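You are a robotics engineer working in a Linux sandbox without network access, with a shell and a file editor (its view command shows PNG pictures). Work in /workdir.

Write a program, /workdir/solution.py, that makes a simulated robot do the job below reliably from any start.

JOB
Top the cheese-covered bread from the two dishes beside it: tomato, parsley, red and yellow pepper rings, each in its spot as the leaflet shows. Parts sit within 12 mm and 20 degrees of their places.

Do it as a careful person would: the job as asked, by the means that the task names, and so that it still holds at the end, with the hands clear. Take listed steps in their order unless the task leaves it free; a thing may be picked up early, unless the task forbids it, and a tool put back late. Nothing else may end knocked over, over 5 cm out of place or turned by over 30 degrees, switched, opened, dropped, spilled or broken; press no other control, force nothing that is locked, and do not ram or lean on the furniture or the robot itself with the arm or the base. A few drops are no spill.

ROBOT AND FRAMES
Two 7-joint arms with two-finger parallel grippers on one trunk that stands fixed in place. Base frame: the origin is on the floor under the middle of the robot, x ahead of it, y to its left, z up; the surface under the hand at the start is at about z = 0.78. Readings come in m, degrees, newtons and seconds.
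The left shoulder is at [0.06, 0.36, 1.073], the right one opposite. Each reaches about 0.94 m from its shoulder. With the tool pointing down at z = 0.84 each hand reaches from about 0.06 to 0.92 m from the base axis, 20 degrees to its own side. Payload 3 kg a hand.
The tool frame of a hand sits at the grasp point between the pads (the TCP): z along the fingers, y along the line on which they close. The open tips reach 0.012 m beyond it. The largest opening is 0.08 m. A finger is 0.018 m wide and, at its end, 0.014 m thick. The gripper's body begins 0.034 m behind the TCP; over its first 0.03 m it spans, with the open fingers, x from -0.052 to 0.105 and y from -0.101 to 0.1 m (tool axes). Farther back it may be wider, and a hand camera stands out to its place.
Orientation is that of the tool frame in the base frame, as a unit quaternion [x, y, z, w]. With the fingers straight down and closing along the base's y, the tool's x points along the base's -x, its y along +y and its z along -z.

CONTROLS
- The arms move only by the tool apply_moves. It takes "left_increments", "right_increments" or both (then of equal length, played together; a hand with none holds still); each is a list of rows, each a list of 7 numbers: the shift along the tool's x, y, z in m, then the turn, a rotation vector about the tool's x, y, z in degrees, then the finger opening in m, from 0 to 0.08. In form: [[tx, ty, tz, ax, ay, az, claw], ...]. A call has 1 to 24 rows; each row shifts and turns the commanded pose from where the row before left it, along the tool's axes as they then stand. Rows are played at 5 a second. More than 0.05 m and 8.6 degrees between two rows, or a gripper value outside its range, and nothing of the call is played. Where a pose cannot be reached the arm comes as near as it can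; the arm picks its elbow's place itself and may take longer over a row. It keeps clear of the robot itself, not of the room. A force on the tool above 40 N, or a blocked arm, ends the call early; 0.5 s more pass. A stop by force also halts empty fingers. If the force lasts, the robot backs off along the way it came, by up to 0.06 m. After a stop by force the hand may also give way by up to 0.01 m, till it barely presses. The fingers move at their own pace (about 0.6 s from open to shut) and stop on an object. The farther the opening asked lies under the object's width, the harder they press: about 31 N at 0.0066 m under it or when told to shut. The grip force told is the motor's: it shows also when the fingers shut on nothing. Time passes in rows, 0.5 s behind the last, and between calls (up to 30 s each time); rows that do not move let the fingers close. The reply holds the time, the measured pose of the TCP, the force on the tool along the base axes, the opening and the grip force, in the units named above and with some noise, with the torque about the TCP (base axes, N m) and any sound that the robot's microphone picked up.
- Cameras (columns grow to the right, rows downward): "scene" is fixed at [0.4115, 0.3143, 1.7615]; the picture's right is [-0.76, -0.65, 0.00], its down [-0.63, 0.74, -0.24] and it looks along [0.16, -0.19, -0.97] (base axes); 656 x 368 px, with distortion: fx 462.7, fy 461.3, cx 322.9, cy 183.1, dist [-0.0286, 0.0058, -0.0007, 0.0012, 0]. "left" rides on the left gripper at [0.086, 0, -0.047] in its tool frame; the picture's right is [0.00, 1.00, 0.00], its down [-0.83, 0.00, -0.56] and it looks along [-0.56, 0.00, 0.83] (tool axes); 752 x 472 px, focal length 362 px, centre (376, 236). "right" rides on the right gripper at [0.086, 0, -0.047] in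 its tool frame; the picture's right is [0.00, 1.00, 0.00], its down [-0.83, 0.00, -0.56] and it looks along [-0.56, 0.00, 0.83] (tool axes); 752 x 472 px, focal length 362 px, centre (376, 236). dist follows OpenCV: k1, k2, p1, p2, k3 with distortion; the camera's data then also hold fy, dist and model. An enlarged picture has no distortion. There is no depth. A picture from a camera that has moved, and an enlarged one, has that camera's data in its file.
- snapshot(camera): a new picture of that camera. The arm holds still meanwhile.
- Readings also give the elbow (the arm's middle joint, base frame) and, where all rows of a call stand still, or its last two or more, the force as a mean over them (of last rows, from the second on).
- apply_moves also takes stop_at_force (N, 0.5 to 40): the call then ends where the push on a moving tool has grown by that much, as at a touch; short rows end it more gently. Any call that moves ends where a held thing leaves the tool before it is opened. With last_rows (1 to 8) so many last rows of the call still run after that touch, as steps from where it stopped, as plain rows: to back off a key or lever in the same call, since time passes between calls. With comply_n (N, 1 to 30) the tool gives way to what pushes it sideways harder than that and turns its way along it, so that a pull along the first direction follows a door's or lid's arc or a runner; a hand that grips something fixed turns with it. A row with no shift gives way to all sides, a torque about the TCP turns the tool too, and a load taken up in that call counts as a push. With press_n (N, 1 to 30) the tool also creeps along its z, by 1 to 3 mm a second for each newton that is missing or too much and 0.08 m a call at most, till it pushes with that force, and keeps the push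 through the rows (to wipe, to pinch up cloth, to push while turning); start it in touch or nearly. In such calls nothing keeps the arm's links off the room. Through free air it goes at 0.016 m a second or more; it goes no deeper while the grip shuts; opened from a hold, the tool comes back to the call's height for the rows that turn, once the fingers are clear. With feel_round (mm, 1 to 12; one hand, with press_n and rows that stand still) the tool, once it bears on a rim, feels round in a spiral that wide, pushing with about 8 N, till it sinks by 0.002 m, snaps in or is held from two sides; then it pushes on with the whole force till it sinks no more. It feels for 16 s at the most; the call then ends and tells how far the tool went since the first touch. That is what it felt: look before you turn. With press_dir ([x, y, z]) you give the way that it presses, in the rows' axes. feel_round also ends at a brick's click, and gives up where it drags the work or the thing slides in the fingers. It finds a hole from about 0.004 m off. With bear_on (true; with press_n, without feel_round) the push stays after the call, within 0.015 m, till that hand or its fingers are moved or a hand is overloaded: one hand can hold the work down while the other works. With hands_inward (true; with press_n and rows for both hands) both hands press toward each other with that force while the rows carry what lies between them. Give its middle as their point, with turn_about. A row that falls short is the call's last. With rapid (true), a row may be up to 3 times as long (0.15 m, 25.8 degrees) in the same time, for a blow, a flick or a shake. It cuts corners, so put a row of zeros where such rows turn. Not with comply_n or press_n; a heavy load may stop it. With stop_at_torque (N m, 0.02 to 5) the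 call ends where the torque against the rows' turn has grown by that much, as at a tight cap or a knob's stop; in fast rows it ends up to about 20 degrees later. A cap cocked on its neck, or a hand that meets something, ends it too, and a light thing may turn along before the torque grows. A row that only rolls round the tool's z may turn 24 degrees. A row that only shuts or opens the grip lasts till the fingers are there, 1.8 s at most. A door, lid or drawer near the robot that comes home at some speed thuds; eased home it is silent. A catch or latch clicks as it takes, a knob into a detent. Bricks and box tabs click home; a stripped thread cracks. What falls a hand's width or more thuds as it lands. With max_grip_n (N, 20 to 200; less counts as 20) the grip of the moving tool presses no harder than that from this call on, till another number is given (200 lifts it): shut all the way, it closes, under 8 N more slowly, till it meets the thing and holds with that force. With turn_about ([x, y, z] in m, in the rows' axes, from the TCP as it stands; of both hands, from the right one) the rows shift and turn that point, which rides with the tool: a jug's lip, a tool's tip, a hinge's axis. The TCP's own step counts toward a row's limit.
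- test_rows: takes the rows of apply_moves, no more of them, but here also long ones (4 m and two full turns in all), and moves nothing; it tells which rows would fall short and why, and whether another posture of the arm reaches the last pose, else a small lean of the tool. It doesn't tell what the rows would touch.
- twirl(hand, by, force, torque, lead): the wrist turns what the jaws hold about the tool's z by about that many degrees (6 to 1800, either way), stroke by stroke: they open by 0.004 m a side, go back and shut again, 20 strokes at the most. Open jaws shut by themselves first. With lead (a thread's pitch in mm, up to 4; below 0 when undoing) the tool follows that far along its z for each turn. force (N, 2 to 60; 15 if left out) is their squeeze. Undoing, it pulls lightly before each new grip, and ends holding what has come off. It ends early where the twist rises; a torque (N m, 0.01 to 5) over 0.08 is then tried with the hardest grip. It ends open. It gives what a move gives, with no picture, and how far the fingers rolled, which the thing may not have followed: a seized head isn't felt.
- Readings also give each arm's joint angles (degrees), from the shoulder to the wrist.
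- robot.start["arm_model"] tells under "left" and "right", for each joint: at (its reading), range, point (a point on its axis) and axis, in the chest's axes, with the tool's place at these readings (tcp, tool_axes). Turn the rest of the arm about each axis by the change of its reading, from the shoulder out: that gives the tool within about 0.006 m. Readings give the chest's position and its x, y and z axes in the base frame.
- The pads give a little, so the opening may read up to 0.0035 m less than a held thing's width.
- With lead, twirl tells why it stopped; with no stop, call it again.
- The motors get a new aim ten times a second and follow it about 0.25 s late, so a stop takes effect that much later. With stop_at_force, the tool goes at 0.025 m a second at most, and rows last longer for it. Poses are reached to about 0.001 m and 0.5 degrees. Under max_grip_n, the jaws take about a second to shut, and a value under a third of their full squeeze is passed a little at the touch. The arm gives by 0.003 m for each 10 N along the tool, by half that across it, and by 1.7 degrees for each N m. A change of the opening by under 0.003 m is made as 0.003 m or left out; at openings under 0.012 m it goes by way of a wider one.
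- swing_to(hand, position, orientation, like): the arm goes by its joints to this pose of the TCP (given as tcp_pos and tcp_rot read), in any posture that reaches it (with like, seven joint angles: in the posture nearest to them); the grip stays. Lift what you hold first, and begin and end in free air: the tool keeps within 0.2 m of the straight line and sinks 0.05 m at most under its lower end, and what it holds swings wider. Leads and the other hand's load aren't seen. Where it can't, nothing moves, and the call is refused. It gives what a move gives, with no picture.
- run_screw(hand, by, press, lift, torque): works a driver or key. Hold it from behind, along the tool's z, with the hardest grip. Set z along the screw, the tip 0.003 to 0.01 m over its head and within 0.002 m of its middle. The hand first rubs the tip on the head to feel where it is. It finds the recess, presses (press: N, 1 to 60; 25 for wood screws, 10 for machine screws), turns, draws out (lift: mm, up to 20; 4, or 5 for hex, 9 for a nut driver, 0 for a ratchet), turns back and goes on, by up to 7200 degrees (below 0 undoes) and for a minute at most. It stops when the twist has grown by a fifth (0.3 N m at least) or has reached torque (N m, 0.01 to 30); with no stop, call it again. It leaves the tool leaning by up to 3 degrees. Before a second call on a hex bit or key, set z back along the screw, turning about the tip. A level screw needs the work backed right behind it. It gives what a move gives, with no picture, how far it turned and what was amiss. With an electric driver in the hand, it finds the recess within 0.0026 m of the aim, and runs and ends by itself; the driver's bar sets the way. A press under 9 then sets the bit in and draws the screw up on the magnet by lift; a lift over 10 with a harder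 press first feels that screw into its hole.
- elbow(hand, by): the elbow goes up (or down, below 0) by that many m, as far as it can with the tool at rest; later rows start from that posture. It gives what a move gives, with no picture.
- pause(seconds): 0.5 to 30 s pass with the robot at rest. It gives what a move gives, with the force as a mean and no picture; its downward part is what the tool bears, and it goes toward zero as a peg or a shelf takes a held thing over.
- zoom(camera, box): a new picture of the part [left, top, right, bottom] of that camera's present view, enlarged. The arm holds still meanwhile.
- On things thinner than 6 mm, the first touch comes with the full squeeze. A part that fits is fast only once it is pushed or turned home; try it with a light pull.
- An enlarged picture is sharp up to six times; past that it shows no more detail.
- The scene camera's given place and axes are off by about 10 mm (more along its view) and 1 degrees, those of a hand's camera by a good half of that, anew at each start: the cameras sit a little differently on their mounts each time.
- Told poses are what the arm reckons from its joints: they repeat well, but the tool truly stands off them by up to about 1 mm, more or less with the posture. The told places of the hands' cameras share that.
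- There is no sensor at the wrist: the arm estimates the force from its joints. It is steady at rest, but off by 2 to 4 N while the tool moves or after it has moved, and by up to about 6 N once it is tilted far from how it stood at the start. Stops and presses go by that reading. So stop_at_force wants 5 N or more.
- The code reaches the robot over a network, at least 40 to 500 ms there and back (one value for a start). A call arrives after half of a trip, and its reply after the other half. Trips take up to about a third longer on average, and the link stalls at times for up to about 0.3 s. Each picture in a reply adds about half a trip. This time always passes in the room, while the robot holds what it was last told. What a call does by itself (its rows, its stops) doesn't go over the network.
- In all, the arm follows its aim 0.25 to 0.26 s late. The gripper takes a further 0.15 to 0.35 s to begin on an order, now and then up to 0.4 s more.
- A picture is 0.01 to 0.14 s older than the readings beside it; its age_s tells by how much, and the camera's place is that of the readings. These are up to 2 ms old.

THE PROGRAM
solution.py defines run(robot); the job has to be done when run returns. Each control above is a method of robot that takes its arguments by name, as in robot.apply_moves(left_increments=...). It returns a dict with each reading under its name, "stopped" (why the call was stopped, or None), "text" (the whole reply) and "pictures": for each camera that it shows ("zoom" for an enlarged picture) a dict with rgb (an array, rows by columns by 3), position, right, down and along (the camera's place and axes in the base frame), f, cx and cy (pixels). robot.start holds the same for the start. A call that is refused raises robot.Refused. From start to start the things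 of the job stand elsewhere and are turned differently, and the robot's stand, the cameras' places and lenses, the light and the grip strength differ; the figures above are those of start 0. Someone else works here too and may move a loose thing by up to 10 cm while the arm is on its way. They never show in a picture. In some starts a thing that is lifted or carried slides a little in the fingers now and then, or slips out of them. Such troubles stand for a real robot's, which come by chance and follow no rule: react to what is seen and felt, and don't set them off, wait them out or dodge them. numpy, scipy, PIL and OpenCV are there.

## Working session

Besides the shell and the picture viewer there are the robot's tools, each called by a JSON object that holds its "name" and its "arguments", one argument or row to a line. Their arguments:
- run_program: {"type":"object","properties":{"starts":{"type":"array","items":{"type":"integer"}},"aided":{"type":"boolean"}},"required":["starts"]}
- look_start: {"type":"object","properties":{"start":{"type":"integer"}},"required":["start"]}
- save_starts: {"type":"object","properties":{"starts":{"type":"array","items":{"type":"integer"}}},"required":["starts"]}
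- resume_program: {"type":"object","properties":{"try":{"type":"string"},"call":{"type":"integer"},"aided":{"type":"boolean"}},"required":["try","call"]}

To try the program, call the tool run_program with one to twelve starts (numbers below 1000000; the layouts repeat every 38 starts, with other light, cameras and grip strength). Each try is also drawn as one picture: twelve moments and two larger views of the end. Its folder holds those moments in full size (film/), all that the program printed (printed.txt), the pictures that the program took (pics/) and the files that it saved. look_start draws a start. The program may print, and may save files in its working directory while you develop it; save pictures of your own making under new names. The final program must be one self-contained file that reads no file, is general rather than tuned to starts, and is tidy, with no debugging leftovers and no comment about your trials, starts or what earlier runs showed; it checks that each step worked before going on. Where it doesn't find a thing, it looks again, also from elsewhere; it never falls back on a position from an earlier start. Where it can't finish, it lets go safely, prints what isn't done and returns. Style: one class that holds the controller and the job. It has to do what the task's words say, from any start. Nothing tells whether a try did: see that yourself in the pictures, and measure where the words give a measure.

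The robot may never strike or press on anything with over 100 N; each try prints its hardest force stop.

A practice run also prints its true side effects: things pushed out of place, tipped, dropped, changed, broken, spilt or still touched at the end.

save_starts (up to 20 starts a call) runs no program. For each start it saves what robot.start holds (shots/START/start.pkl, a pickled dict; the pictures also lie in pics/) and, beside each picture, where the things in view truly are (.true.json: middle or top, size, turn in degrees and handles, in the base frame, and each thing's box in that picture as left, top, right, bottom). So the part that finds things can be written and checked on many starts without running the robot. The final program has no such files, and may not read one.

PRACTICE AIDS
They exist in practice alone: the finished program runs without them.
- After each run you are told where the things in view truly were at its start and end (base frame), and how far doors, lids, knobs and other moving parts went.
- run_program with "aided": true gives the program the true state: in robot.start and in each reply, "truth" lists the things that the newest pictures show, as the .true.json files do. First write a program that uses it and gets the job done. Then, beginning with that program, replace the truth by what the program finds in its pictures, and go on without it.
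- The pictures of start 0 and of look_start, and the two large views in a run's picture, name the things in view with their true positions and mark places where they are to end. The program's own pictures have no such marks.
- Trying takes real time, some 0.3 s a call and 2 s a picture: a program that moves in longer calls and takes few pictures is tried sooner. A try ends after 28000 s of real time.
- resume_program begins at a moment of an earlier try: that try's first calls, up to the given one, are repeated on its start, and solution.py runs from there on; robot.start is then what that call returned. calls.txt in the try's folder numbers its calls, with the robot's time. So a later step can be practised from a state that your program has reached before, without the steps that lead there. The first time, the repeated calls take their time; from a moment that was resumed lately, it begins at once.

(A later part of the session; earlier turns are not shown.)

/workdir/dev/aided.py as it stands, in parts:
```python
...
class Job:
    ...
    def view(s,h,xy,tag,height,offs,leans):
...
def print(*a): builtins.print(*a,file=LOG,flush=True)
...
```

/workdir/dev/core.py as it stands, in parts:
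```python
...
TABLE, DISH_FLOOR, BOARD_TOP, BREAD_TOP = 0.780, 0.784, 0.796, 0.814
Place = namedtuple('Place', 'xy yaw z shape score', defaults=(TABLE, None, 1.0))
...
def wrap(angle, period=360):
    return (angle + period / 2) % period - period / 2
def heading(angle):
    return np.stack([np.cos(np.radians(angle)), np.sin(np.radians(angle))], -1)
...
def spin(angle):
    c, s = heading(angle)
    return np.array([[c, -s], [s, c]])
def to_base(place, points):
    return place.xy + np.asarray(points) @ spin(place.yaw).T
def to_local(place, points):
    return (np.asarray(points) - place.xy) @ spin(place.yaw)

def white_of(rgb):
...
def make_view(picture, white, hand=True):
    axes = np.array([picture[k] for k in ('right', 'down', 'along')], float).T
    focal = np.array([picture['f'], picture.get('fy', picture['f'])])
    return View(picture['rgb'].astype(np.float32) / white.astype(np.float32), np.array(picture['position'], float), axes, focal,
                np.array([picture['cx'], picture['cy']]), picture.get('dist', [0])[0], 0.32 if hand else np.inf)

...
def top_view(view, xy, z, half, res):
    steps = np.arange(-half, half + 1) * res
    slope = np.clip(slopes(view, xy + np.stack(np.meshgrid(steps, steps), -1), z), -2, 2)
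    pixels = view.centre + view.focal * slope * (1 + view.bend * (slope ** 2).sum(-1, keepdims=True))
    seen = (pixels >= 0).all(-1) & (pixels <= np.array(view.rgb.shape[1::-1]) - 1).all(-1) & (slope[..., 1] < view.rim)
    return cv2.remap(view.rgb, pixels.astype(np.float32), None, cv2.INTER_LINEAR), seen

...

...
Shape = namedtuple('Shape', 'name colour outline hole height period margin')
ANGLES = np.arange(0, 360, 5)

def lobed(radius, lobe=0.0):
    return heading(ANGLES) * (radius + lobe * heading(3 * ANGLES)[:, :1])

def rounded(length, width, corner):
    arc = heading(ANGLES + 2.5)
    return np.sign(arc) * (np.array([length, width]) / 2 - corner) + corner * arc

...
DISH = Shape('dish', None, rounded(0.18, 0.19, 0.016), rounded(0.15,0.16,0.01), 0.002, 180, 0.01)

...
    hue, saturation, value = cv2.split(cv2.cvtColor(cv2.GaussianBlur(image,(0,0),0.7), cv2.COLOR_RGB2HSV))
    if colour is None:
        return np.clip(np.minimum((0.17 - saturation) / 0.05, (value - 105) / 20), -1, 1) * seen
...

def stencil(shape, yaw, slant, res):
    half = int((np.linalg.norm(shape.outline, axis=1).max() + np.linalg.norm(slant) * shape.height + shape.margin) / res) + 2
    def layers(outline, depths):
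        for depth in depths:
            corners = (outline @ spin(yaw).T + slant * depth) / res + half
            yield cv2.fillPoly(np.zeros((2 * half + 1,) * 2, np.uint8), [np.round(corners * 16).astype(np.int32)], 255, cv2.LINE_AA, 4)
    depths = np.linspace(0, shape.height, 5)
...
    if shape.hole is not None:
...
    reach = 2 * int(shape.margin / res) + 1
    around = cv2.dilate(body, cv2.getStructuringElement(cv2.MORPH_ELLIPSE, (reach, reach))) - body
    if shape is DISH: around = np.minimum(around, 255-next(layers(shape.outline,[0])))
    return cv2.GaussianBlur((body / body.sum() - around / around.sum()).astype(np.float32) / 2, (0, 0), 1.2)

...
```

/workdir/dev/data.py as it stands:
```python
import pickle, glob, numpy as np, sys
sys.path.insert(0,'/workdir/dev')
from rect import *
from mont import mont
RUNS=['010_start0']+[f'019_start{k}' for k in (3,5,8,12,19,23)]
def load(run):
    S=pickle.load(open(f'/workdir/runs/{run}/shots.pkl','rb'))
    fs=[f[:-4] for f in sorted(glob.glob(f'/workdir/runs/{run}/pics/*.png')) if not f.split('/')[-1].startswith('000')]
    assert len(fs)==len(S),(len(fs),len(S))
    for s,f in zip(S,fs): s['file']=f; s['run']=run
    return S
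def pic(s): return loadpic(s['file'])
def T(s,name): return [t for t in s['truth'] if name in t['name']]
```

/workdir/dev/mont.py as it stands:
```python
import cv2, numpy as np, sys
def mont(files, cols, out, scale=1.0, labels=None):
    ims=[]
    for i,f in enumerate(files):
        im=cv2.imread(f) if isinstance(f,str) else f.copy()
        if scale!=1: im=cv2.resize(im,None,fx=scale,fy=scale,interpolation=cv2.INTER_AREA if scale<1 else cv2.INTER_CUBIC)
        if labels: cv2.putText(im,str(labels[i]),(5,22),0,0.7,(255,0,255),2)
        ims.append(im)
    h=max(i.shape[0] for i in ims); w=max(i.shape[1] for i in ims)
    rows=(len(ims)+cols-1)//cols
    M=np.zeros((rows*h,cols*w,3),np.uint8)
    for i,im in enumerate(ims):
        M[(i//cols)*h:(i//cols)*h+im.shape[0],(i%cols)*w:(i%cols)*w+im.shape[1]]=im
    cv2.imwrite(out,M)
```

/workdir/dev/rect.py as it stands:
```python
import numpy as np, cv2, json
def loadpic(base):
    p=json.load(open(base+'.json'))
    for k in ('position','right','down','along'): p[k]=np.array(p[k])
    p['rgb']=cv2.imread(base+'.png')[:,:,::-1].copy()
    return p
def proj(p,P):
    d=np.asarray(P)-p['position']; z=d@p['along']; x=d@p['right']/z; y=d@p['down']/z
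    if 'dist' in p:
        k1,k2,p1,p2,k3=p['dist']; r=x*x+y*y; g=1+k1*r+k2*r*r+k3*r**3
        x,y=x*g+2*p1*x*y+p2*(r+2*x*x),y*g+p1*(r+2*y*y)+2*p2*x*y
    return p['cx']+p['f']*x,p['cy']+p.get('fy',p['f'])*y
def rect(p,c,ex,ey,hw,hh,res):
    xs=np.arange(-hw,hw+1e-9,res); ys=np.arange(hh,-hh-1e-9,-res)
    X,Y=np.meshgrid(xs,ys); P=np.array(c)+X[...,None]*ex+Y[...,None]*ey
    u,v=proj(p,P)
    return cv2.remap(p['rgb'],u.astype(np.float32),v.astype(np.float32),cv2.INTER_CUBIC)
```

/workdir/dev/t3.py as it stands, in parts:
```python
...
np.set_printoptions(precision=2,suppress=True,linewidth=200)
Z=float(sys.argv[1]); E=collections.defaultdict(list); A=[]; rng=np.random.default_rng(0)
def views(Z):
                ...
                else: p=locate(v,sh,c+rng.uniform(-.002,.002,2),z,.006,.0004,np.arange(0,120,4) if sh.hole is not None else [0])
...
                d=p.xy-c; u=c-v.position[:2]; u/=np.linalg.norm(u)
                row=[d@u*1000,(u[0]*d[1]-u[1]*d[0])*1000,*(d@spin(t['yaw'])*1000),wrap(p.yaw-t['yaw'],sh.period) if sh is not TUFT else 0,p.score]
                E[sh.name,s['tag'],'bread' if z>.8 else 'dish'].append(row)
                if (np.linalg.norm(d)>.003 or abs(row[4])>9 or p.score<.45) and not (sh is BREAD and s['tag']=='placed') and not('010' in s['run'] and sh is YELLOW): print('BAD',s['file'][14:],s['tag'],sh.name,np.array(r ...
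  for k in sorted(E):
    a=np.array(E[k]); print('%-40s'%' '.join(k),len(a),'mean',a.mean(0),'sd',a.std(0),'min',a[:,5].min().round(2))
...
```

View /workdir/dev/a.png

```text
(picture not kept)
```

```bash
cd /workdir && python - <<'E'
s=open('dev/core.py').read()
i=s.index("Colour = namedtuple")
s=s[:i]+'''Colour = namedtuple('Colour', 'hue spread chroma')
Shape = namedtuple('Shape', 'name colour outline hole height period margin')
ANGLES = np.arange(0, 360, 5)

def lobed(radius, lobe=0.0):
    return heading(ANGLES) * (radius + lobe * heading(3 * ANGLES)[:, :1])

def rounded(length, width, corner):
    arc = heading(ANGLES + 2.5)
    return np.sign(arc) * (np.array([length, width]) / 2 - corner) + corner * arc

RING = lobed(0.0156, 0.0009), lobed(0.0113, 0.0012), 0.009, 120, 0.003
TOMATO = Shape('tomato slice', Colour(4, 17, 45), lobed(0.0150), None, 0.009, 120, 0.003)
RED = Shape('red pepper ring', Colour(3, 13, 50), *RING)
YELLOW = Shape('yellow pepper ring', Colour(46, 10, 85), *RING)
GREEN = Shape('green pepper ring', Colour(105, 30, 22), *RING)
TUFT = Shape('parsley tuft', Colour(110, 35, 18), lobed(0.0095), None, 0.0105, 360, 0.004)
BREAD = Shape('bread', Colour(12, 17, 95), rounded(0.114, 0.110, 0.008), rounded(0.101, 0.097, 0.006), 0.013, 90, 0.006)
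DISH = Shape('dish', None, rounded(0.18, 0.19, 0.016), rounded(0.15,0.16,0.01), 0.002, 180, 0.01)

def tint(image, seen, colour):
    hue, saturation, value = cv2.split(cv2.cvtColor(cv2.GaussianBlur(image,(0,0),0.7), cv2.COLOR_RGB2HSV))
    if colour is None:
        return np.clip(np.minimum((0.17 - saturation) / 0.05, (value - 105) / 20), -1, 1) * seen
    return np.clip(np.minimum((colour.spread - abs(wrap(hue - colour.hue))) / 3, (saturation * value / colour.chroma - 1) * 4), -1, 1) * seen

def stencil(shape, yaw, slant, res):
    half = int((np.linalg.norm(shape.outline, axis=1).max() + np.linalg.norm(slant) * shape.height + shape.margin) / res) + 2
    def layers(outline, depths):
        for depth in depths:
            corners = (outline @ spin(yaw).T + slant * depth) / res + half
            yield cv2.fillPoly(np.zeros((2 * half + 1,) * 2, np.uint8), [np.round(corners * 16).astype(np.int32)], 255, cv2.LINE_AA, 4)
    depths = np.linspace(0, shape.height, 5)
    body = np.max(list(layers(shape.outline, depths[:2] if shape is BREAD else depths)), 0)
    if shape.hole is not None:
        body = np.minimum(body, 255 - np.min(list(layers(shape.hole, -depths[1:2] if shape is BREAD else depths)), 0))
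    reach = 2 * int(shape.margin / res) + 1
    around = cv2.dilate(body, cv2.getStructuringElement(cv2.MORPH_ELLIPSE, (reach, reach))) - body
    if shape is DISH: around = np.minimum(around, 255-next(layers(shape.outline,[0])))
    return cv2.GaussianBlur((body / body.sum() - around / around.sum()).astype(np.float32) / 2, (0, 0), 1.2)

def locate(view, shape, xy, z, search, res, yaws):
    top = z + shape.height
    slant = (view.position[:2] - xy) / (view.position[2] - z)
    stencils = [stencil(shape, yaw, slant, res) for yaw in yaws]
    steps = int(search / res)
    image, seen = top_view(view, xy, top, len(stencils[0]) // 2 + steps, res)
    marks = tint(image, seen, shape.colour).astype(np.float32)
    scores = np.array([cv2.matchTemplate(marks, s, cv2.TM_CCORR) for s in stencils])
    k, row, col = np.unravel_index(scores.argmax(), scores.shape)
    return Place(xy + (np.array([col, row]) - steps) * res, yaws[k], z, shape, float(scores.max()))

def seed_yaw(view, place):
    image, _ = top_view(view, place.xy, place.z + place.shape.height, 40, 0.0003)
    steps = np.arange(-40, 41) * 0.0003
    spot = steps + 1j * steps[:, None]
    band = abs(abs(spot) - 0.0088) < 0.002
    wave = np.mean((image[..., 1] - image[..., 2])[band] * np.exp(3j * np.angle(spot[band])))
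    return np.degrees(np.angle(wave)) / 3, abs(wave)
'''
open('dev/core.py','w').write(s)
s=open('dev/t3.py').read()
s=s.replace("                d=p.xy-c;","                if sh is TOMATO: y,amp=seed_yaw(v,p); p=p._replace(yaw=y); A.append(amp)\n                d=p.xy-c;")
s=s.replace("if sh.hole is not None else 0,p.score]","if sh is not TUFT else 0,p.score]").replace("rng=np","A=[]; rng=np")
s=s.replace("if np.linalg.norm(d)>.003 or abs(row[4])>12 or p.score<.45:","if (np.linalg.norm(d)>.003 or abs(row[4])>9 or p.score<.45) and not (sh is BREAD and s['tag']=='placed') and not('010' in s['run'] and sh is YELLOW):")
s=s.replace("np.cross(u,d)","(u[0]*d[1]-u[1]*d[0])")
s+="  print('seed amp',np.sort(A)[:8],np.median(A))\n"
open('dev/t3.py','w').write(s)
E
time python dev/t3.py 0.812
```

```text
BAD 019_start5/pics/008_left calib yellow pepper ring [-1.52  0.14  0.27 -1.5  11.    0.36]
BAD 019_start8/pics/008_left calib yellow pepper ring [ 1.68  0.24 -0.61  1.58 11.    0.36]
BAD 019_start8/pics/008_left calib green pepper ring [ 2.7  -2.22 -2.5  -2.45  4.    0.73]
BAD 019_start8/pics/023_left dish yellow pepper ring [ 1.55  0.96 -1.82 -0.12 -1.    0.08]
BAD 019_start8/pics/1223_left hover red pepper ring [-8.71 -3.06  0.5   9.22 28.    0.  ]
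BAD 019_start8/pics/140_left placed yellow pepper ring [ -6.84   1.9    6.71   2.33 -58.     0.  ]
BAD 019_start8/pics/1758_right placed red pepper ring [-4.53 -6.87  1.47  8.1  30.    0.  ]
BAD 019_start8/pics/1758_right placed yellow pepper ring [ -1.33   3.91   3.75   1.75 -26.     0.01]
BAD 019_start8/pics/1758_right placed tomato slice [  1.25  -2.51   1.78  -2.17 -32.69   0.01]
BAD 019_start12/pics/008_left calib parsley tuft [ 2.85  1.02 -2.88  0.93  0.    0.81]
BAD 019_start12/pics/008_left calib green pepper ring [ 1.56  0.28 -1.3  -0.91 10.    0.77]
BAD 019_start12/pics/019_left dish yellow pepper ring [ 0.25 -0.18 -0.19  0.24  0.    0.15]
BAD 019_start23/pics/151_left hover parsley tuft [ 2.94 -0.86 -2.15  2.19  0.    0.82]
bread calib dish                         42 mean [-0.44  0.1   0.28 -0.46 -0.19  0.59] sd [0.73 0.68 0.56 0.78 0.39 0.04] min 0.5
bread placed dish                        48 mean [-0.14 -0.16  0.23 -0.28 -0.29  0.41] sd [0.97 0.73 0.81 0.86 1.04 0.08] min 0.1
green pepper ring calib dish             17 mean [ 0.81 -0.31 -0.76 -0.29  3.94  0.73] sd [1.14 1.37 1.13 1.41 2.78 0.02] min 0.68
green pepper ring dish dish              14 mean [ 0.95 -0.33 -1.11  0.2   1.93  0.78] sd [0.67 0.69 0.52 0.62 2.31 0.03] min 0.74
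green pepper ring hover dish             24 mean [-0.03  0.26 -0.83  0.82 -0.83  0.7 ] sd [0.75 1.05 0.35 0.5  1.84 0.05] min 0.57
parsley tuft calib dish                  30 mean [ 0.37  0.19 -0.04  0.22  0.    0.78] sd [1.1  0.73 1.1  0.81 0.   0.04] min 0.65
parsley tuft dish dish                   28 mean [ 0.11 -0.13 -0.09  0.13  0.    0.88] sd [0.85 0.87 0.9  0.82 0.   0.01] min 0.85
parsley tuft hover dish                  44 mean [ 0.82 -0.01  0.18 -0.    0.    0.79] sd [0.94 0.69 1.03 0.97 0.   0.03] min 0.71
parsley tuft placed bread                37 mean [ 0.91 -0.05  0.22  0.06  0.    0.78] sd [0.66 0.69 0.88 0.96 0.   0.02] min 0.74
red pepper ring calib dish               8 mean [ 0.64 -0.61 -0.97 -0.1  -2.25  0.82] sd [0.98 0.8  0.76 0.92 1.98 0.02] min 0.78
red pepper ring dish dish                14 mean [ 0.89 -0.33 -1.12  0.19  0.93  0.79] sd [0.62 0.7  0.49 0.49 2.37 0.08] min 0.51
red pepper ring hover dish               14 mean [-0.66 -0.6  -0.65  0.71  2.57  0.7 ] sd [2.36 1.07 0.73 2.46 7.24 0.19] min 0.0
red pepper ring placed bread             51 mean [-0.05 -0.24 -0.94  0.44  0.2   0.73] sd [1.21 1.3  0.77 1.24 5.19 0.11] min 0.0
tomato slice calib dish                  7 mean [ 0.13  0.22 -0.13  0.26  1.31  0.84] sd [0.98 0.82 0.49 1.17 0.35 0.02] min 0.81
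tomato slice dish dish                   7 mean [ 0.1  -0.16 -0.05  0.38  2.22  0.83] sd [0.5  1.04 0.82 0.73 0.43 0.01] min 0.82
tomato slice hover dish                  7 mean [ 0.19 -0.45 -0.2   0.16  3.09  0.81] sd [1.02 0.6  0.92 0.86 0.73 0.01] min 0.8
tomato slice placed bread                42 mean [ 0.35 -0.21  0.29 -0.09  1.61  0.8 ] sd [0.71 0.75 0.81 0.7  5.5  0.13] min 0.01
yellow pepper ring calib dish            15 mean [-0.25  0.14 -0.61 -0.05  0.8   0.68] sd [0.97 1.1  0.85 1.06 4.68 0.13] min 0.36
yellow pepper ring dish dish             14 mean [ 0.38 -0.24 -0.96  0.06 -0.07  0.68] sd [0.73 0.83 0.55 0.44 1.33 0.23] min 0.08
yellow pepper ring hover dish            32 mean [ 0.28 -0.38 -1.1   0.11  0.53  0.68] sd [0.95 0.91 0.55 0.65 2.81 0.1 ] min 0.5
yellow pepper ring placed bread          30 mean [-0.31  0.02 -0.64  0.42 -2.47  0.7 ] sd [ 1.59  1.19  1.69  0.76 11.57  0.19] min 0.0
seed amp [0.16 4.59 4.76 4.89 5.14 5.47 5.66 5.89] 7.018213015425057
real	0m16.782s
user	0m17.297s
sys	0m0.240s
```

```bash
cd /workdir && python - <<'E'
s=open('dev/core.py').read()
s=s.replace("YELLOW = Shape('yellow pepper ring', Colour(46, 10, 85), *RING)","YELLOW = Shape('yellow pepper ring', Colour(49, 12, 85), *RING)")
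s=s.replace("DISH = Shape(","CHEESE = Shape('cheese', Colour(55, 14, 30), rounded(0.1, 0.096, 0.006), None, 0.002, 90, 0.03)\nDISH = Shape(")
i=s.index("def tint"); j=s.index("def stencil")
s=s[:i]+'''def tints(image, seen, colour):
    hue, saturation, value = cv2.split(cv2.cvtColor(cv2.GaussianBlur(image,(0,0),0.7), cv2.COLOR_RGB2HSV))
    for level in (1.0, 0.5):
        if colour is None:
            fit = np.minimum((0.17 - saturation) / 0.05, (value - 60 - 70 * level) / 20)
        else:
            fit = np.minimum((colour.spread - abs(wrap(hue - colour.hue))) / 3, (saturation * value / colour.chroma / level - 1) * 4)
        yield np.clip(fit, -1, 1) * seen

'''+s[j:]
i=s.index("def locate"); j=s.index("def seed_yaw")
s=s[:i]+'''def matches(view, shape, xy, z, search, res, yaws, count=1):
    slant = (view.position[:2] - xy) / (view.position[2] - z)
    stencils = [stencil(shape, yaw, slant, res) for yaw in yaws]
    steps = int(search / res)
    image, seen = top_view(view, xy, z + shape.height, len(stencils[0]) // 2 + steps, res)
    marks = list(tints(image, seen, shape.colour))
    scores = np.array([np.max([cv2.matchTemplate(m, s, cv2.TM_CCORR) for m in marks], 0) for s in stencils])
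    best, found = scores.max(0), []
    for _ in range(count):
        _, score, _, (col, row) = cv2.minMaxLoc(best)
        found.append(Place(xy + (np.array([col, row]) - steps) * res, yaws[scores[:, row, col].argmax()], z, shape, score))
        cv2.circle(best, (col, row), int(1.5 * shape.outline.max() / res), -1, -1)
    return found

def locate(*a): return matches(*a)[0]

'''+s[j:]
open('dev/core.py','w').write(s)
E
python dev/t3.py 0.812 | grep -v calib
cat > dev/t5.py <<'E'
import sys; sys.path.insert(0,'dev')
from data import *
from core import *
import json,time
items=[(f'shots/{k}/pics/000_scene',json.load(open(f'shots/{k}/pics/000_scene.true.json'))['things']) for k in range(26)]
items+=[(s['file'],s['truth']) for r in RUNS for s in load(r) if s['tag']=='parked']
for f,tr in items:
    p=loadpic(f); v=make_view(p,white_of(p['rgb']),False); t0=time.time()
    m=matches(v,CHEESE,np.array([.5,.05]),.81,.6,.003,np.arange(0,90,10),3)
    b=[t for t in tr if 'covered' in t['name']]
    print(f[-32:-14],' | '.join('%.2f d%3d y%3d'%(x.score,np.linalg.norm(x.xy-b[0]['centre'][:2])*1000 if b else -1,wrap(x.yaw-b[0]['yaw'],90) if b else 0) for x in m),'%.1fs'%(time.time()-t0))
E
python dev/t5.py
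```

```text
BAD 019_start8/pics/1223_left hover red pepper ring [-8.71 -3.06  0.5   9.22 28.    0.  ]
BAD 019_start8/pics/140_left placed yellow pepper ring [ -6.67  -0.66   5.11   4.33 -34.     0.17]
BAD 019_start8/pics/1758_right placed red pepper ring [-5.59  1.86  5.87  0.48 30.    0.  ]
BAD 019_start8/pics/1758_right placed yellow pepper ring [ -0.23   2.99   2.95   0.55 -30.     0.03]
BAD 019_start8/pics/1758_right placed tomato slice [  1.25  -2.51   1.78  -2.17 -32.69   0.02]
BAD 019_start23/pics/151_left hover parsley tuft [ 2.94 -0.86 -2.15  2.19  0.    0.86]
bread placed dish                        48 mean [-0.09 -0.15  0.18 -0.28 -0.15  0.44] sd [0.9  0.68 0.75 0.79 0.5  0.09] min 0.12
green pepper ring dish dish              14 mean [ 0.95 -0.33 -1.11  0.2   1.93  0.78] sd [0.67 0.69 0.52 0.62 2.31 0.03] min 0.74
green pepper ring hover dish             24 mean [ 0.25  0.16 -0.63  0.86 -1.67  0.72] sd [0.76 1.02 0.47 0.59 2.82 0.05] min 0.59
parsley tuft dish dish                   28 mean [ 0.1  -0.15 -0.09  0.14  0.    0.89] sd [0.88 0.87 0.92 0.82 0.   0.01] min 0.87
parsley tuft hover dish                  44 mean [ 0.79 -0.04  0.21  0.07  0.    0.82] sd [0.96 0.69 1.02 0.97 0.   0.03] min 0.74
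parsley tuft placed bread                37 mean [ 0.91 -0.05  0.22  0.06  0.    0.78] sd [0.66 0.69 0.88 0.96 0.   0.02] min 0.74
red pepper ring dish dish                14 mean [ 0.89 -0.33 -1.12  0.19  0.93  0.8 ] sd [0.62 0.7  0.49 0.49 2.37 0.03] min 0.68
red pepper ring hover dish               14 mean [-0.43 -0.55 -0.7   0.6   2.29  0.71] sd [2.44 1.06 0.74 2.49 7.49 0.2 ] min 0.0
red pepper ring placed bread             51 mean [-0.07 -0.07 -0.86  0.29  0.2   0.73] sd [1.3  0.94 1.18 0.6  5.19 0.11] min 0.0
tomato slice dish dish                   7 mean [ 0.1  -0.16 -0.05  0.38  2.22  0.83] sd [0.5  1.04 0.82 0.73 0.43 0.01] min 0.82
tomato slice hover dish                  7 mean [ 0.   -0.43 -0.09  0.21  2.99  0.84] sd [1.15 0.62 1.03 0.88 0.79 0.01] min 0.83
tomato slice placed bread                42 mean [ 0.35 -0.21  0.29 -0.09  1.61  0.81] sd [0.71 0.75 0.81 0.7  5.5  0.13] min 0.02
yellow pepper ring dish dish             14 mean [ 0.38 -0.24 -0.96  0.06  0.21  0.77] sd [0.73 0.83 0.55 0.44 1.08 0.07] min 0.53
yellow pepper ring hover dish            32 mean [ 0.51 -0.11 -1.14 -0.23  3.66  0.7 ] sd [1.09 0.82 0.59 0.67 6.89 0.1 ] min 0.52
yellow pepper ring placed bread          30 mean [-0.27 -0.1  -0.72  0.45 -1.67  0.7 ] sd [1.55 1.04 1.39 0.95 8.38 0.17] min 0.03
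seed amp [0.16 4.59 4.76 4.89 5.14 5.47 5.66 5.89] 7.028375281670419
shots/0/ 0.49 d 10 y -5 | 0.43 d439 y-15 | 0.41 d331 y -5 0.0s
shots/1/ 0.74 d 15 y -5 | 0.45 d433 y-35 | 0.32 d350 y -5 0.0s
shots/2/ 0.75 d  5 y -5 | 0.54 d337 y  5 | 0.47 d442 y-35 0.0s
shots/3/ 0.75 d 22 y -5 | 0.58 d375 y -5 | 0.48 d465 y-15 0.0s
shots/4/ 0.67 d 21 y -5 | 0.47 d380 y-25 | 0.44 d470 y 15 0.0s
shots/5/ 0.77 d 18 y -5 | 0.44 d321 y -5 | 0.43 d451 y -5 0.0s
shots/6/ 0.73 d 19 y  5 | 0.48 d454 y-25 | 0.44 d338 y 15 0.0s
shots/7/ 0.74 d 22 y -5 | 0.53 d343 y  5 | 0.45 d423 y-35 0.0s
shots/8/ 0.24 d292 y-10 | 0.17 d223 y  0 | 0.16 d290 y-30 0.0s
shots/9/ 0.31 d282 y 20 | 0.25 d410 y-30 | 0.20 d273 y-10 0.0s
shots/10/ 0.72 d 22 y -5 | 0.50 d339 y -5 | 0.44 d460 y-15 0.0s
shots/11/ 0.75 d 38 y -5 | 0.59 d405 y -5 | 0.51 d493 y-35 0.0s
shots/12/ 0.40 d340 y-10 | 0.33 d368 y  0 | 0.32 d 28 y 30 0.0s
shots/13/ 0.71 d 15 y -5 | 0.47 d327 y-15 | 0.43 d442 y-15 0.0s
shots/14/ 0.72 d  5 y -5 | 0.56 d364 y -5 | 0.44 d452 y-15 0.0s
shots/15/ 0.70 d 25 y  5 | 0.61 d375 y 25 | 0.50 d484 y -5 0.0s
shots/16/ 0.45 d457 y-15 | 0.36 d335 y -5 | 0.31 d315 y 15 0.0s
shots/17/ 0.74 d 25 y -5 | 0.44 d417 y-35 | 0.35 d360 y  5 0.0s
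shots/18/ 0.78 d 24 y -5 | 0.48 d332 y -5 | 0.46 d430 y-35 0.0s
shots/19/ 0.72 d 32 y -5 | 0.31 d215 y 35 | 0.28 d433 y-15 0.0s
shots/20/ 0.71 d  4 y  5 | 0.48 d420 y-35 | 0.35 d316 y  5 0.0s
shots/21/ 0.73 d  6 y  5 | 0.51 d436 y-35 | 0.36 d352 y 15 0.0s
shots/22/ 0.69 d 22 y  5 | 0.54 d280 y 25 | 0.41 d344 y-35 0.0s
shots/23/ 0.75 d 12 y -5 | 0.46 d462 y-35 | 0.41 d311 y  5 0.0s
shots/24/ 0.74 d 16 y  0 | 0.63 d378 y 20 | 0.37 d318 y 10 0.0s
shots/25/ 0.72 d 25 y  5 | 0.51 d346 y 25 | 0.49 d455 y-35 0.0s
r/runs/010_start0/ 0.75 d -1 y  0 | 0.47 d -1 y  0 | 0.44 d -1 y  0 0.0s
r/runs/019_start3/ 0.78 d -1 y  0 | 0.59 d -1 y  0 | 0.49 d -1 y  0 0.0s
r/runs/019_start5/ 0.77 d -1 y  0 | 0.50 d -1 y  0 | 0.43 d -1 y  0 0.0s
r/runs/019_start8/ 0.72 d -1 y  0 | 0.33 d -1 y  0 | 0.31 d -1 y  0 0.0s
/runs/019_start12/ 0.75 d -1 y  0 | 0.36 d -1 y  0 | 0.33 d -1 y  0 0.0s
/runs/019_start19/ 0.72 d -1 y  0 | 0.30 d -1 y  0 | 0.28 d -1 y  0 0.0s
/runs/019_start23/ 0.75 d -1 y  0 | 0.46 d -1 y  0 | 0.35 d -1 y  0 0.0s
```

```bash
cd /workdir && python - <<'E'
s=open('dev/core.py').read()
i=s.index("Shape = namedtuple"); j=s.index("def tints")
s=s[:i]+'''Shape = namedtuple('Shape', 'name colour outline hole halo height depth period')
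ANGLES = np.arange(0, 360, 5)

def lobed(radius, lobe=0.0):
    return heading(ANGLES) * (radius + lobe * heading(3 * ANGLES)[:, :1])

def rounded(length, width, corner):
    arc = heading(ANGLES + 2.5)
    return np.sign(arc) * (np.array([length, width]) / 2 - corner) + corner * arc

RING = lobed(0.0156, 0.0009), lobed(0.0113, 0.0012), lobed(0.0186, 0.0009), 0.009, 0.009, 120
TOMATO = Shape('tomato slice', Colour(4, 17, 45), lobed(0.015), None, lobed(0.018), 0.009, 0.009, 120)
RED = Shape('red pepper ring', Colour(3, 13, 50), *RING)
YELLOW = Shape('yellow pepper ring', Colour(49, 12, 85), *RING)
GREEN = Shape('green pepper ring', Colour(105, 30, 22), *RING)
TUFT = Shape('parsley tuft', Colour(110, 35, 18), lobed(0.0098), None, lobed(0.0135), 0.0105, 0.0075, 360)
BREAD = Shape('bread', Colour(12, 17, 95), rounded(0.114, 0.110, 0.008), rounded(0.101, 0.097, 0.006), rounded(0.126, 0.122, 0.012), 0.014, 0.003, 90)
CHEESE = Shape('cheese', Colour(55, 14, 30), rounded(0.1, 0.096, 0.006), None, rounded(0.16, 0.156, 0.02), 0.016, 0, 90)
DISH = Shape('dish', None, rounded(0.178, 0.188, 0.016), None, rounded(0.198, 0.208, 0.026), 0.011, 0, 180)
LEAFLET = Shape('leaflet', None, rounded(0.42, 0.008, 0) + [0, 0.004], None, rounded(0.46, 0.016, 0), 0, 0, 360)

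'''+s[j:]
i=s.index("def stencil"); j=s.index("def matches")
s=s[:i]+'''def stencil(shape, yaw, slant, res):
    half = int((np.linalg.norm(shape.halo, axis=1).max() + np.linalg.norm(slant) * shape.depth) / res) + 3
    def layers(outline):
        corners = [(outline @ spin(yaw).T + slant * depth) / res + half for depth in np.linspace(0, shape.depth, 5)]
        return np.array([cv2.fillPoly(np.zeros((2 * half + 1,) * 2, np.uint8), [np.round(c * 16).astype(np.int32)], 1, shift=4) for c in corners], bool)
    body = layers(shape.outline).any(0)
    if shape.hole is not None:
        body &= ~layers(shape.hole).all(0)
    around = layers(shape.halo).any(0) & ~body
    return cv2.GaussianBlur((body / body.sum() - around / around.sum()).astype(np.float32) / 2, (0, 0), 1.2)

'''+s[j:]
open('dev/core.py','w').write(s)
E
python dev/t3.py 0.812 | grep -v "calib dish" | grep -v 1758
cat > dev/t6.py <<'E'
import sys; sys.path.insert(0,'dev'); sys.argv=['',.812]
from t3 import *
for s,v in views(.812):
    if s['tag'] in('calib','dish') and v.position[2]>1.03:
        b=T(s,'covered'); 
        if not b: continue
        b=b[0]; B=Place(np.array(b['centre'][:2]),b['yaw']); out=s['file'][14:]+' '+s['tag']
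        L=T(s,'leaflet')
        if L:
            L=Place(to_base(Place(np.array(L[0]['centre'][:2]),L[0]['yaw']),[0,-.0965]),L[0]['yaw'])
            ms=[matches(v,LEAFLET,to_base(B._replace(yaw=B.yaw+k),[.11,.15]),TABLE,.09,.002,B.yaw+k+np.arange(-10,10.1,1))[0] for k in(0,90,180,270)]
            out+=' leaflet %s %s yaw %.0f'%(np.array([m.score for m in ms]),(to_local(L,ms[0].xy)*1000).round(),ms[0].yaw-L.yaw)
        for d in T(s,' dish'):
            c=np.array(d['centre'][:2]); m=matches(v,DISH,c+[.03,-.04],TABLE,.12,.002,np.arange(0,180,3))[0]
            out+=' | dish %.2f %s yaw %.0f'%(m.score,((m.xy-c)*1000).round(),wrap(m.yaw-d['yaw'],180))
        print(out)
E
time python dev/t6.py
```

```text
BAD 010_start0/pics/041_right hover parsley tuft [-3.01  1.59  2.45  2.37  0.    0.85]
BAD 019_start5/pics/106_left placed red pepper ring [-2.11 -0.85 -2.26  0.29 11.    0.76]
BAD 019_start8/pics/008_left calib parsley tuft [-2.89 -1.36  3.06 -0.91  0.    0.84]
BAD 019_start8/pics/008_left calib green pepper ring [ 2.32 -1.99 -3.05 -0.21  1.    0.8 ]
BAD 019_start8/pics/008_left calib green pepper ring [  3.22  -2.44  -2.77  -2.94 -16.     0.79]
BAD 019_start8/pics/1223_left hover red pepper ring [-8.71 -3.06  0.5   9.22 24.    0.  ]
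BAD 019_start8/pics/140_left placed yellow pepper ring [ -6.67  -0.66   5.11   4.33 -34.     0.2 ]
BAD 019_start8/pics/038_right calib parsley tuft [-3.42 -0.11 -0.13 -3.42  0.    0.81]
BAD 019_start12/pics/008_left calib green pepper ring [ 1.56  0.28 -1.3  -0.91 10.    0.8 ]
BAD 019_start12/pics/037_right calib green pepper ring [ 0.43  1.11  0.06 -1.19 10.    0.78]
BAD 019_start23/pics/031_right calib green pepper ring [ 2.42  1.6  -1.91 -2.19 10.    0.78]
BAD 019_start23/pics/035_right calib green pepper ring [ 2.17  2.1  -1.94 -2.31  6.    0.81]
bread placed dish                        48 mean [ 0.29 -0.11  0.17 -0.22 -0.35  0.42] sd [0.82 0.69 0.66 0.86 0.78 0.08] min 0.19
green pepper ring dish dish              14 mean [ 0.98 -0.31 -1.18  0.19  1.07  0.82] sd [0.76 0.7  0.54 0.63 2.71 0.03] min 0.77
green pepper ring hover dish             24 mean [ 0.22  0.16 -0.66  0.87 -1.83  0.76] sd [0.78 1.02 0.44 0.57 2.84 0.04] min 0.65
parsley tuft dish dish                   28 mean [-0.24 -0.17  0.18  0.09  0.    0.88] sd [0.89 0.85 0.95 0.82 0.   0.01] min 0.87
parsley tuft hover dish                  44 mean [-0.23  0.01  0.14 -0.07  0.    0.85] sd [0.82 0.69 0.8  0.74 0.   0.03] min 0.77
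parsley tuft placed bread                37 mean [-0.08 -0.04 -0.03 -0.15  0.    0.83] sd [0.68 0.7  0.66 0.7  0.   0.01] min 0.81
red pepper ring dish dish                14 mean [ 0.89 -0.33 -1.12  0.19  0.64  0.83] sd [0.62 0.7  0.49 0.49 2.58 0.03] min 0.71
red pepper ring hover dish               14 mean [-0.47 -0.61 -0.62  0.7   1.71  0.73] sd [2.4  1.05 0.72 2.47 6.37 0.2 ] min 0.0
red pepper ring placed bread             51 mean [-0.06 -0.06 -0.86  0.3   0.67  0.76] sd [1.3  0.94 1.17 0.61 5.63 0.11] min 0.0
tomato slice dish dish                   7 mean [-0.01 -0.18  0.05  0.33  2.15  0.83] sd [0.52 1.06 0.93 0.67 0.38 0.01] min 0.82
tomato slice hover dish                  7 mean [-0.05 -0.44 -0.04  0.19  2.96  0.85] sd [1.14 0.62 1.02 0.88 0.81 0.01] min 0.83
tomato slice placed bread                42 mean [ 0.32 -0.19  0.32 -0.11  1.68  0.81] sd [0.73 0.77 0.81 0.7  4.99 0.13] min 0.02
yellow pepper ring dish dish             14 mean [ 0.45 -0.23 -0.96  0.06 -0.07  0.8 ] sd [0.74 0.81 0.55 0.49 1.71 0.07] min 0.56
yellow pepper ring hover dish            32 mean [ 0.49 -0.36 -1.17  0.06  0.53  0.73] sd [0.99 0.86 0.59 0.61 3.92 0.09] min 0.57
yellow pepper ring placed bread          30 mean [-0.21 -0.12 -0.75  0.4  -2.33  0.73] sd [1.56 1.   1.37 0.95 7.84 0.17] min 0.03
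seed amp [0.08 4.59 4.76 4.89 5.14 5.47 5.66 5.89] 7.018213015425057
010_start0/pics/008_left calib leaflet [0.76 0.13 0.52 0.35] [-1.  3.] yaw -1 | dish 0.68 [2. 0.] yaw 1 | dish 0.65 [ 0. -2.] yaw 0
010_start0/pics/011_left calib leaflet [0.38 0.16 0.18 0.28] [-5.  5.] yaw 0 | dish 0.32 [2. 8.] yaw 1 | dish 0.12 [-64. -18.] yaw 9
010_start0/pics/018_left dish | dish 0.72 [0. 0.] yaw 0
010_start0/pics/026_right calib leaflet [0.49 0.2  0.63 0.2 ] [-6.  3.] yaw 0 | dish 0.13 [ 144. -112.] yaw -2 | dish 0.25 [-64. -42.] yaw -9
010_start0/pics/030_right calib leaflet [0.49 0.12 0.26 0.32] [-29.   4.] yaw -1 | dish 0.33 [ 6. -6.] yaw -89 | dish 0.33 [-4. -8.] yaw 0
010_start0/pics/037_right dish leaflet [0.42 0.   0.26 0.28] [7. 5.] yaw -1 | dish 0.72 [-2. -2.] yaw 1
019_start3/pics/009_left calib leaflet [0.73 0.33 0.47 0.37] [1. 5.] yaw 0 | dish 0.79 [0. 0.] yaw 0 | dish 0.60 [-4. -2.] yaw 0
019_start3/pics/013_left calib leaflet [0.4  0.17 0.25 0.35] [-3.  3.] yaw 0 | dish 0.26 [-4.  8.] yaw -90 | dish 0.13 [-86.   4.] yaw 24
019_start3/pics/020_left dish | dish 0.70 [ 0. -0.] yaw 0
019_start3/pics/027_right calib leaflet [0.55 0.35 0.68 0.38] [-10.   2.] yaw 0 | dish 0.21 [8. 0.] yaw 3 | dish 0.29 [-80.   6.] yaw 9
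019_start3/pics/030_right calib leaflet [0.76 0.35 0.3  0.35] [-1.  3.] yaw 0 | dish 0.58 [4. 4.] yaw 0 | dish 0.40 [-2. -6.] yaw 0
019_start3/pics/038_right dish leaflet [0.38 0.05 0.47 0.28] [9. 4.] yaw -1 | dish 0.71 [0. 0.] yaw 0
019_start5/pics/008_left calib leaflet [0.76 0.34 0.56 0.34] [4. 3.] yaw 0 | dish 0.53 [10. -6.] yaw -87 | dish 0.52 [ 4. -6.] yaw -89
019_start5/pics/011_left calib leaflet [0.37 0.18 0.18 0.34] [-9.  5.] yaw 0 | dish 0.40 [4. 6.] yaw 0 | dish 0.12 [-82. -30.] yaw 46
019_start5/pics/018_left dish | dish 0.65 [0. 0.] yaw 1
019_start5/pics/026_right calib leaflet [0.46 0.31 0.62 0.23] [-9.  5.] yaw 0 | dish 0.12 [30. -6.] yaw -6 | dish 0.24 [-56. -48.] yaw -71
019_start5/pics/030_right calib leaflet [0.62 0.34 0.19 0.28] [-47.   3.] yaw 0 | dish 0.29 [ 8. -6.] yaw -90 | dish 0.34 [-2. -8.] yaw -2
019_start5/pics/037_right dish leaflet [0.41 0.   0.25 0.36] [7. 3.] yaw 0 | dish 0.77 [-0.  0.] yaw 0
019_start8/pics/008_left calib leaflet [0.77 0.33 0.55 0.35] [4. 2.] yaw 0 | dish 0.72 [-0.  4.] yaw 2 | dish 0.59 [ 2. -2.] yaw -2
019_start8/pics/012_left calib leaflet [0.43 0.13 0.15 0.28] [-4.  3.] yaw 0 | dish 0.28 [-10.  40.] yaw -88 | dish 0.12 [-28. -56.] yaw 34
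019_start8/pics/020_left dish leaflet [0.42 0.   0.06 0.31] [60.  5.] yaw 0 | dish 0.68 [-0.  2.] yaw -1
019_start8/pics/023_left dish | dish 0.71 [-2.  0.] yaw -2
019_start8/pics/032_right calib leaflet [0.65 0.27 0.71 0.32] [-14.   1.] yaw 0 | dish 0.22 [-6. 26.] yaw -16 | dish 0.63 [-0. -2.] yaw -2
019_start8/pics/038_right calib leaflet [0.71 0.31 0.27 0.29] [-6.  1.] yaw 0 | dish 0.30 [ 6. 28.] yaw -16 | dish 0.52 [ 2. -2.] yaw -2
019_start12/pics/008_left calib leaflet [0.76 0.28 0.44 0.35] [0. 5.] yaw 0 | dish 0.60 [0. 0.] yaw 1 | dish 0.75 [0. 0.] yaw 0
019_start12/pics/012_left calib leaflet [0.42 0.16 0.16 0.25] [-16.   4.] yaw -1 | dish 0.16 [ -6. -20.] yaw 13 | dish 0.23 [-18.   8.] yaw 0
019_start12/pics/019_left dish | dish 0.74 [0. 0.] yaw 1
019_start12/pics/023_left dish leaflet [0.54 0.01 0.05 0.2 ] [1. 3.] yaw 0 | dish 0.62 [ 0. -2.] yaw 0
019_start12/pics/031_right calib leaflet [0.59 0.32 0.69 0.26] [-36.   3.] yaw 0 | dish 0.16 [2. 8.] yaw -3 | dish 0.46 [-4. -4.] yaw 1
019_start12/pics/037_right calib leaflet [0.64 0.36 0.2  0.34] [-27.   1.] yaw 1 | dish 0.51 [-2. -2.] yaw 1 | dish 0.32 [6. 6.] yaw 3
019_start19/pics/009_left calib leaflet [0.77 0.31 0.45 0.39] [4. 3.] yaw 0 | dish 0.74 [2. 0.] yaw -1 | dish 0.59 [-2. -2.] yaw 0
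019_start19/pics/013_left calib leaflet [0.4  0.18 0.22 0.32] [-2.  6.] yaw 1 | dish 0.30 [-44.  80.] yaw -10 | dish 0.12 [-86. -24.] yaw 15
019_start19/pics/020_left dish | dish 0.67 [0. 0.] yaw 0
019_start19/pics/027_right calib leaflet [0.48 0.33 0.65 0.27] [-12.   2.] yaw 0 | dish 0.13 [ 80. -84.] yaw 2 | dish 0.27 [-8. -2.] yaw 0
019_start19/pics/030_right calib leaflet [0.68 0.33 0.27 0.36] [-7.  3.] yaw 0 | dish 0.37 [6. 2.] yaw -1 | dish 0.41 [-2. -8.] yaw -3
019_start19/pics/037_right dish leaflet [0.44 0.   0.34 0.29] [8. 2.] yaw 0 | dish 0.68 [-0.  2.] yaw -1
019_start23/pics/011_left calib | dish 0.79 [-0.  4.] yaw 1
019_start23/pics/015_left calib leaflet [0.36 0.17 0.25 0.27] [-3.  1.] yaw -1 | dish 0.21 [-4. 12.] yaw -89 | dish 0.13 [-90.  -2.] yaw -3
019_start23/pics/022_left dish | dish 0.71 [0. 0.] yaw 0
019_start23/pics/031_right calib leaflet [0.54 0.16 0.71 0.32] [-21.   3.] yaw 1 | dish 0.19 [10.  2.] yaw -2 | dish 0.47 [-4.  0.] yaw 0
019_start23/pics/035_right calib leaflet [0.65 0.13 0.23 0.35] [-7.  3.] yaw 1 | dish 0.49 [6. 4.] yaw 1 | dish 0.43 [-2. -4.] yaw -3
019_start23/pics/042_right dish leaflet [0.36 0.05 0.51 0.26] [-2. -0.] yaw 1 | dish 0.66 [-0.  2.] yaw 1
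real	0m31.875s
user	0m32.732s
sys	0m0.168s
```

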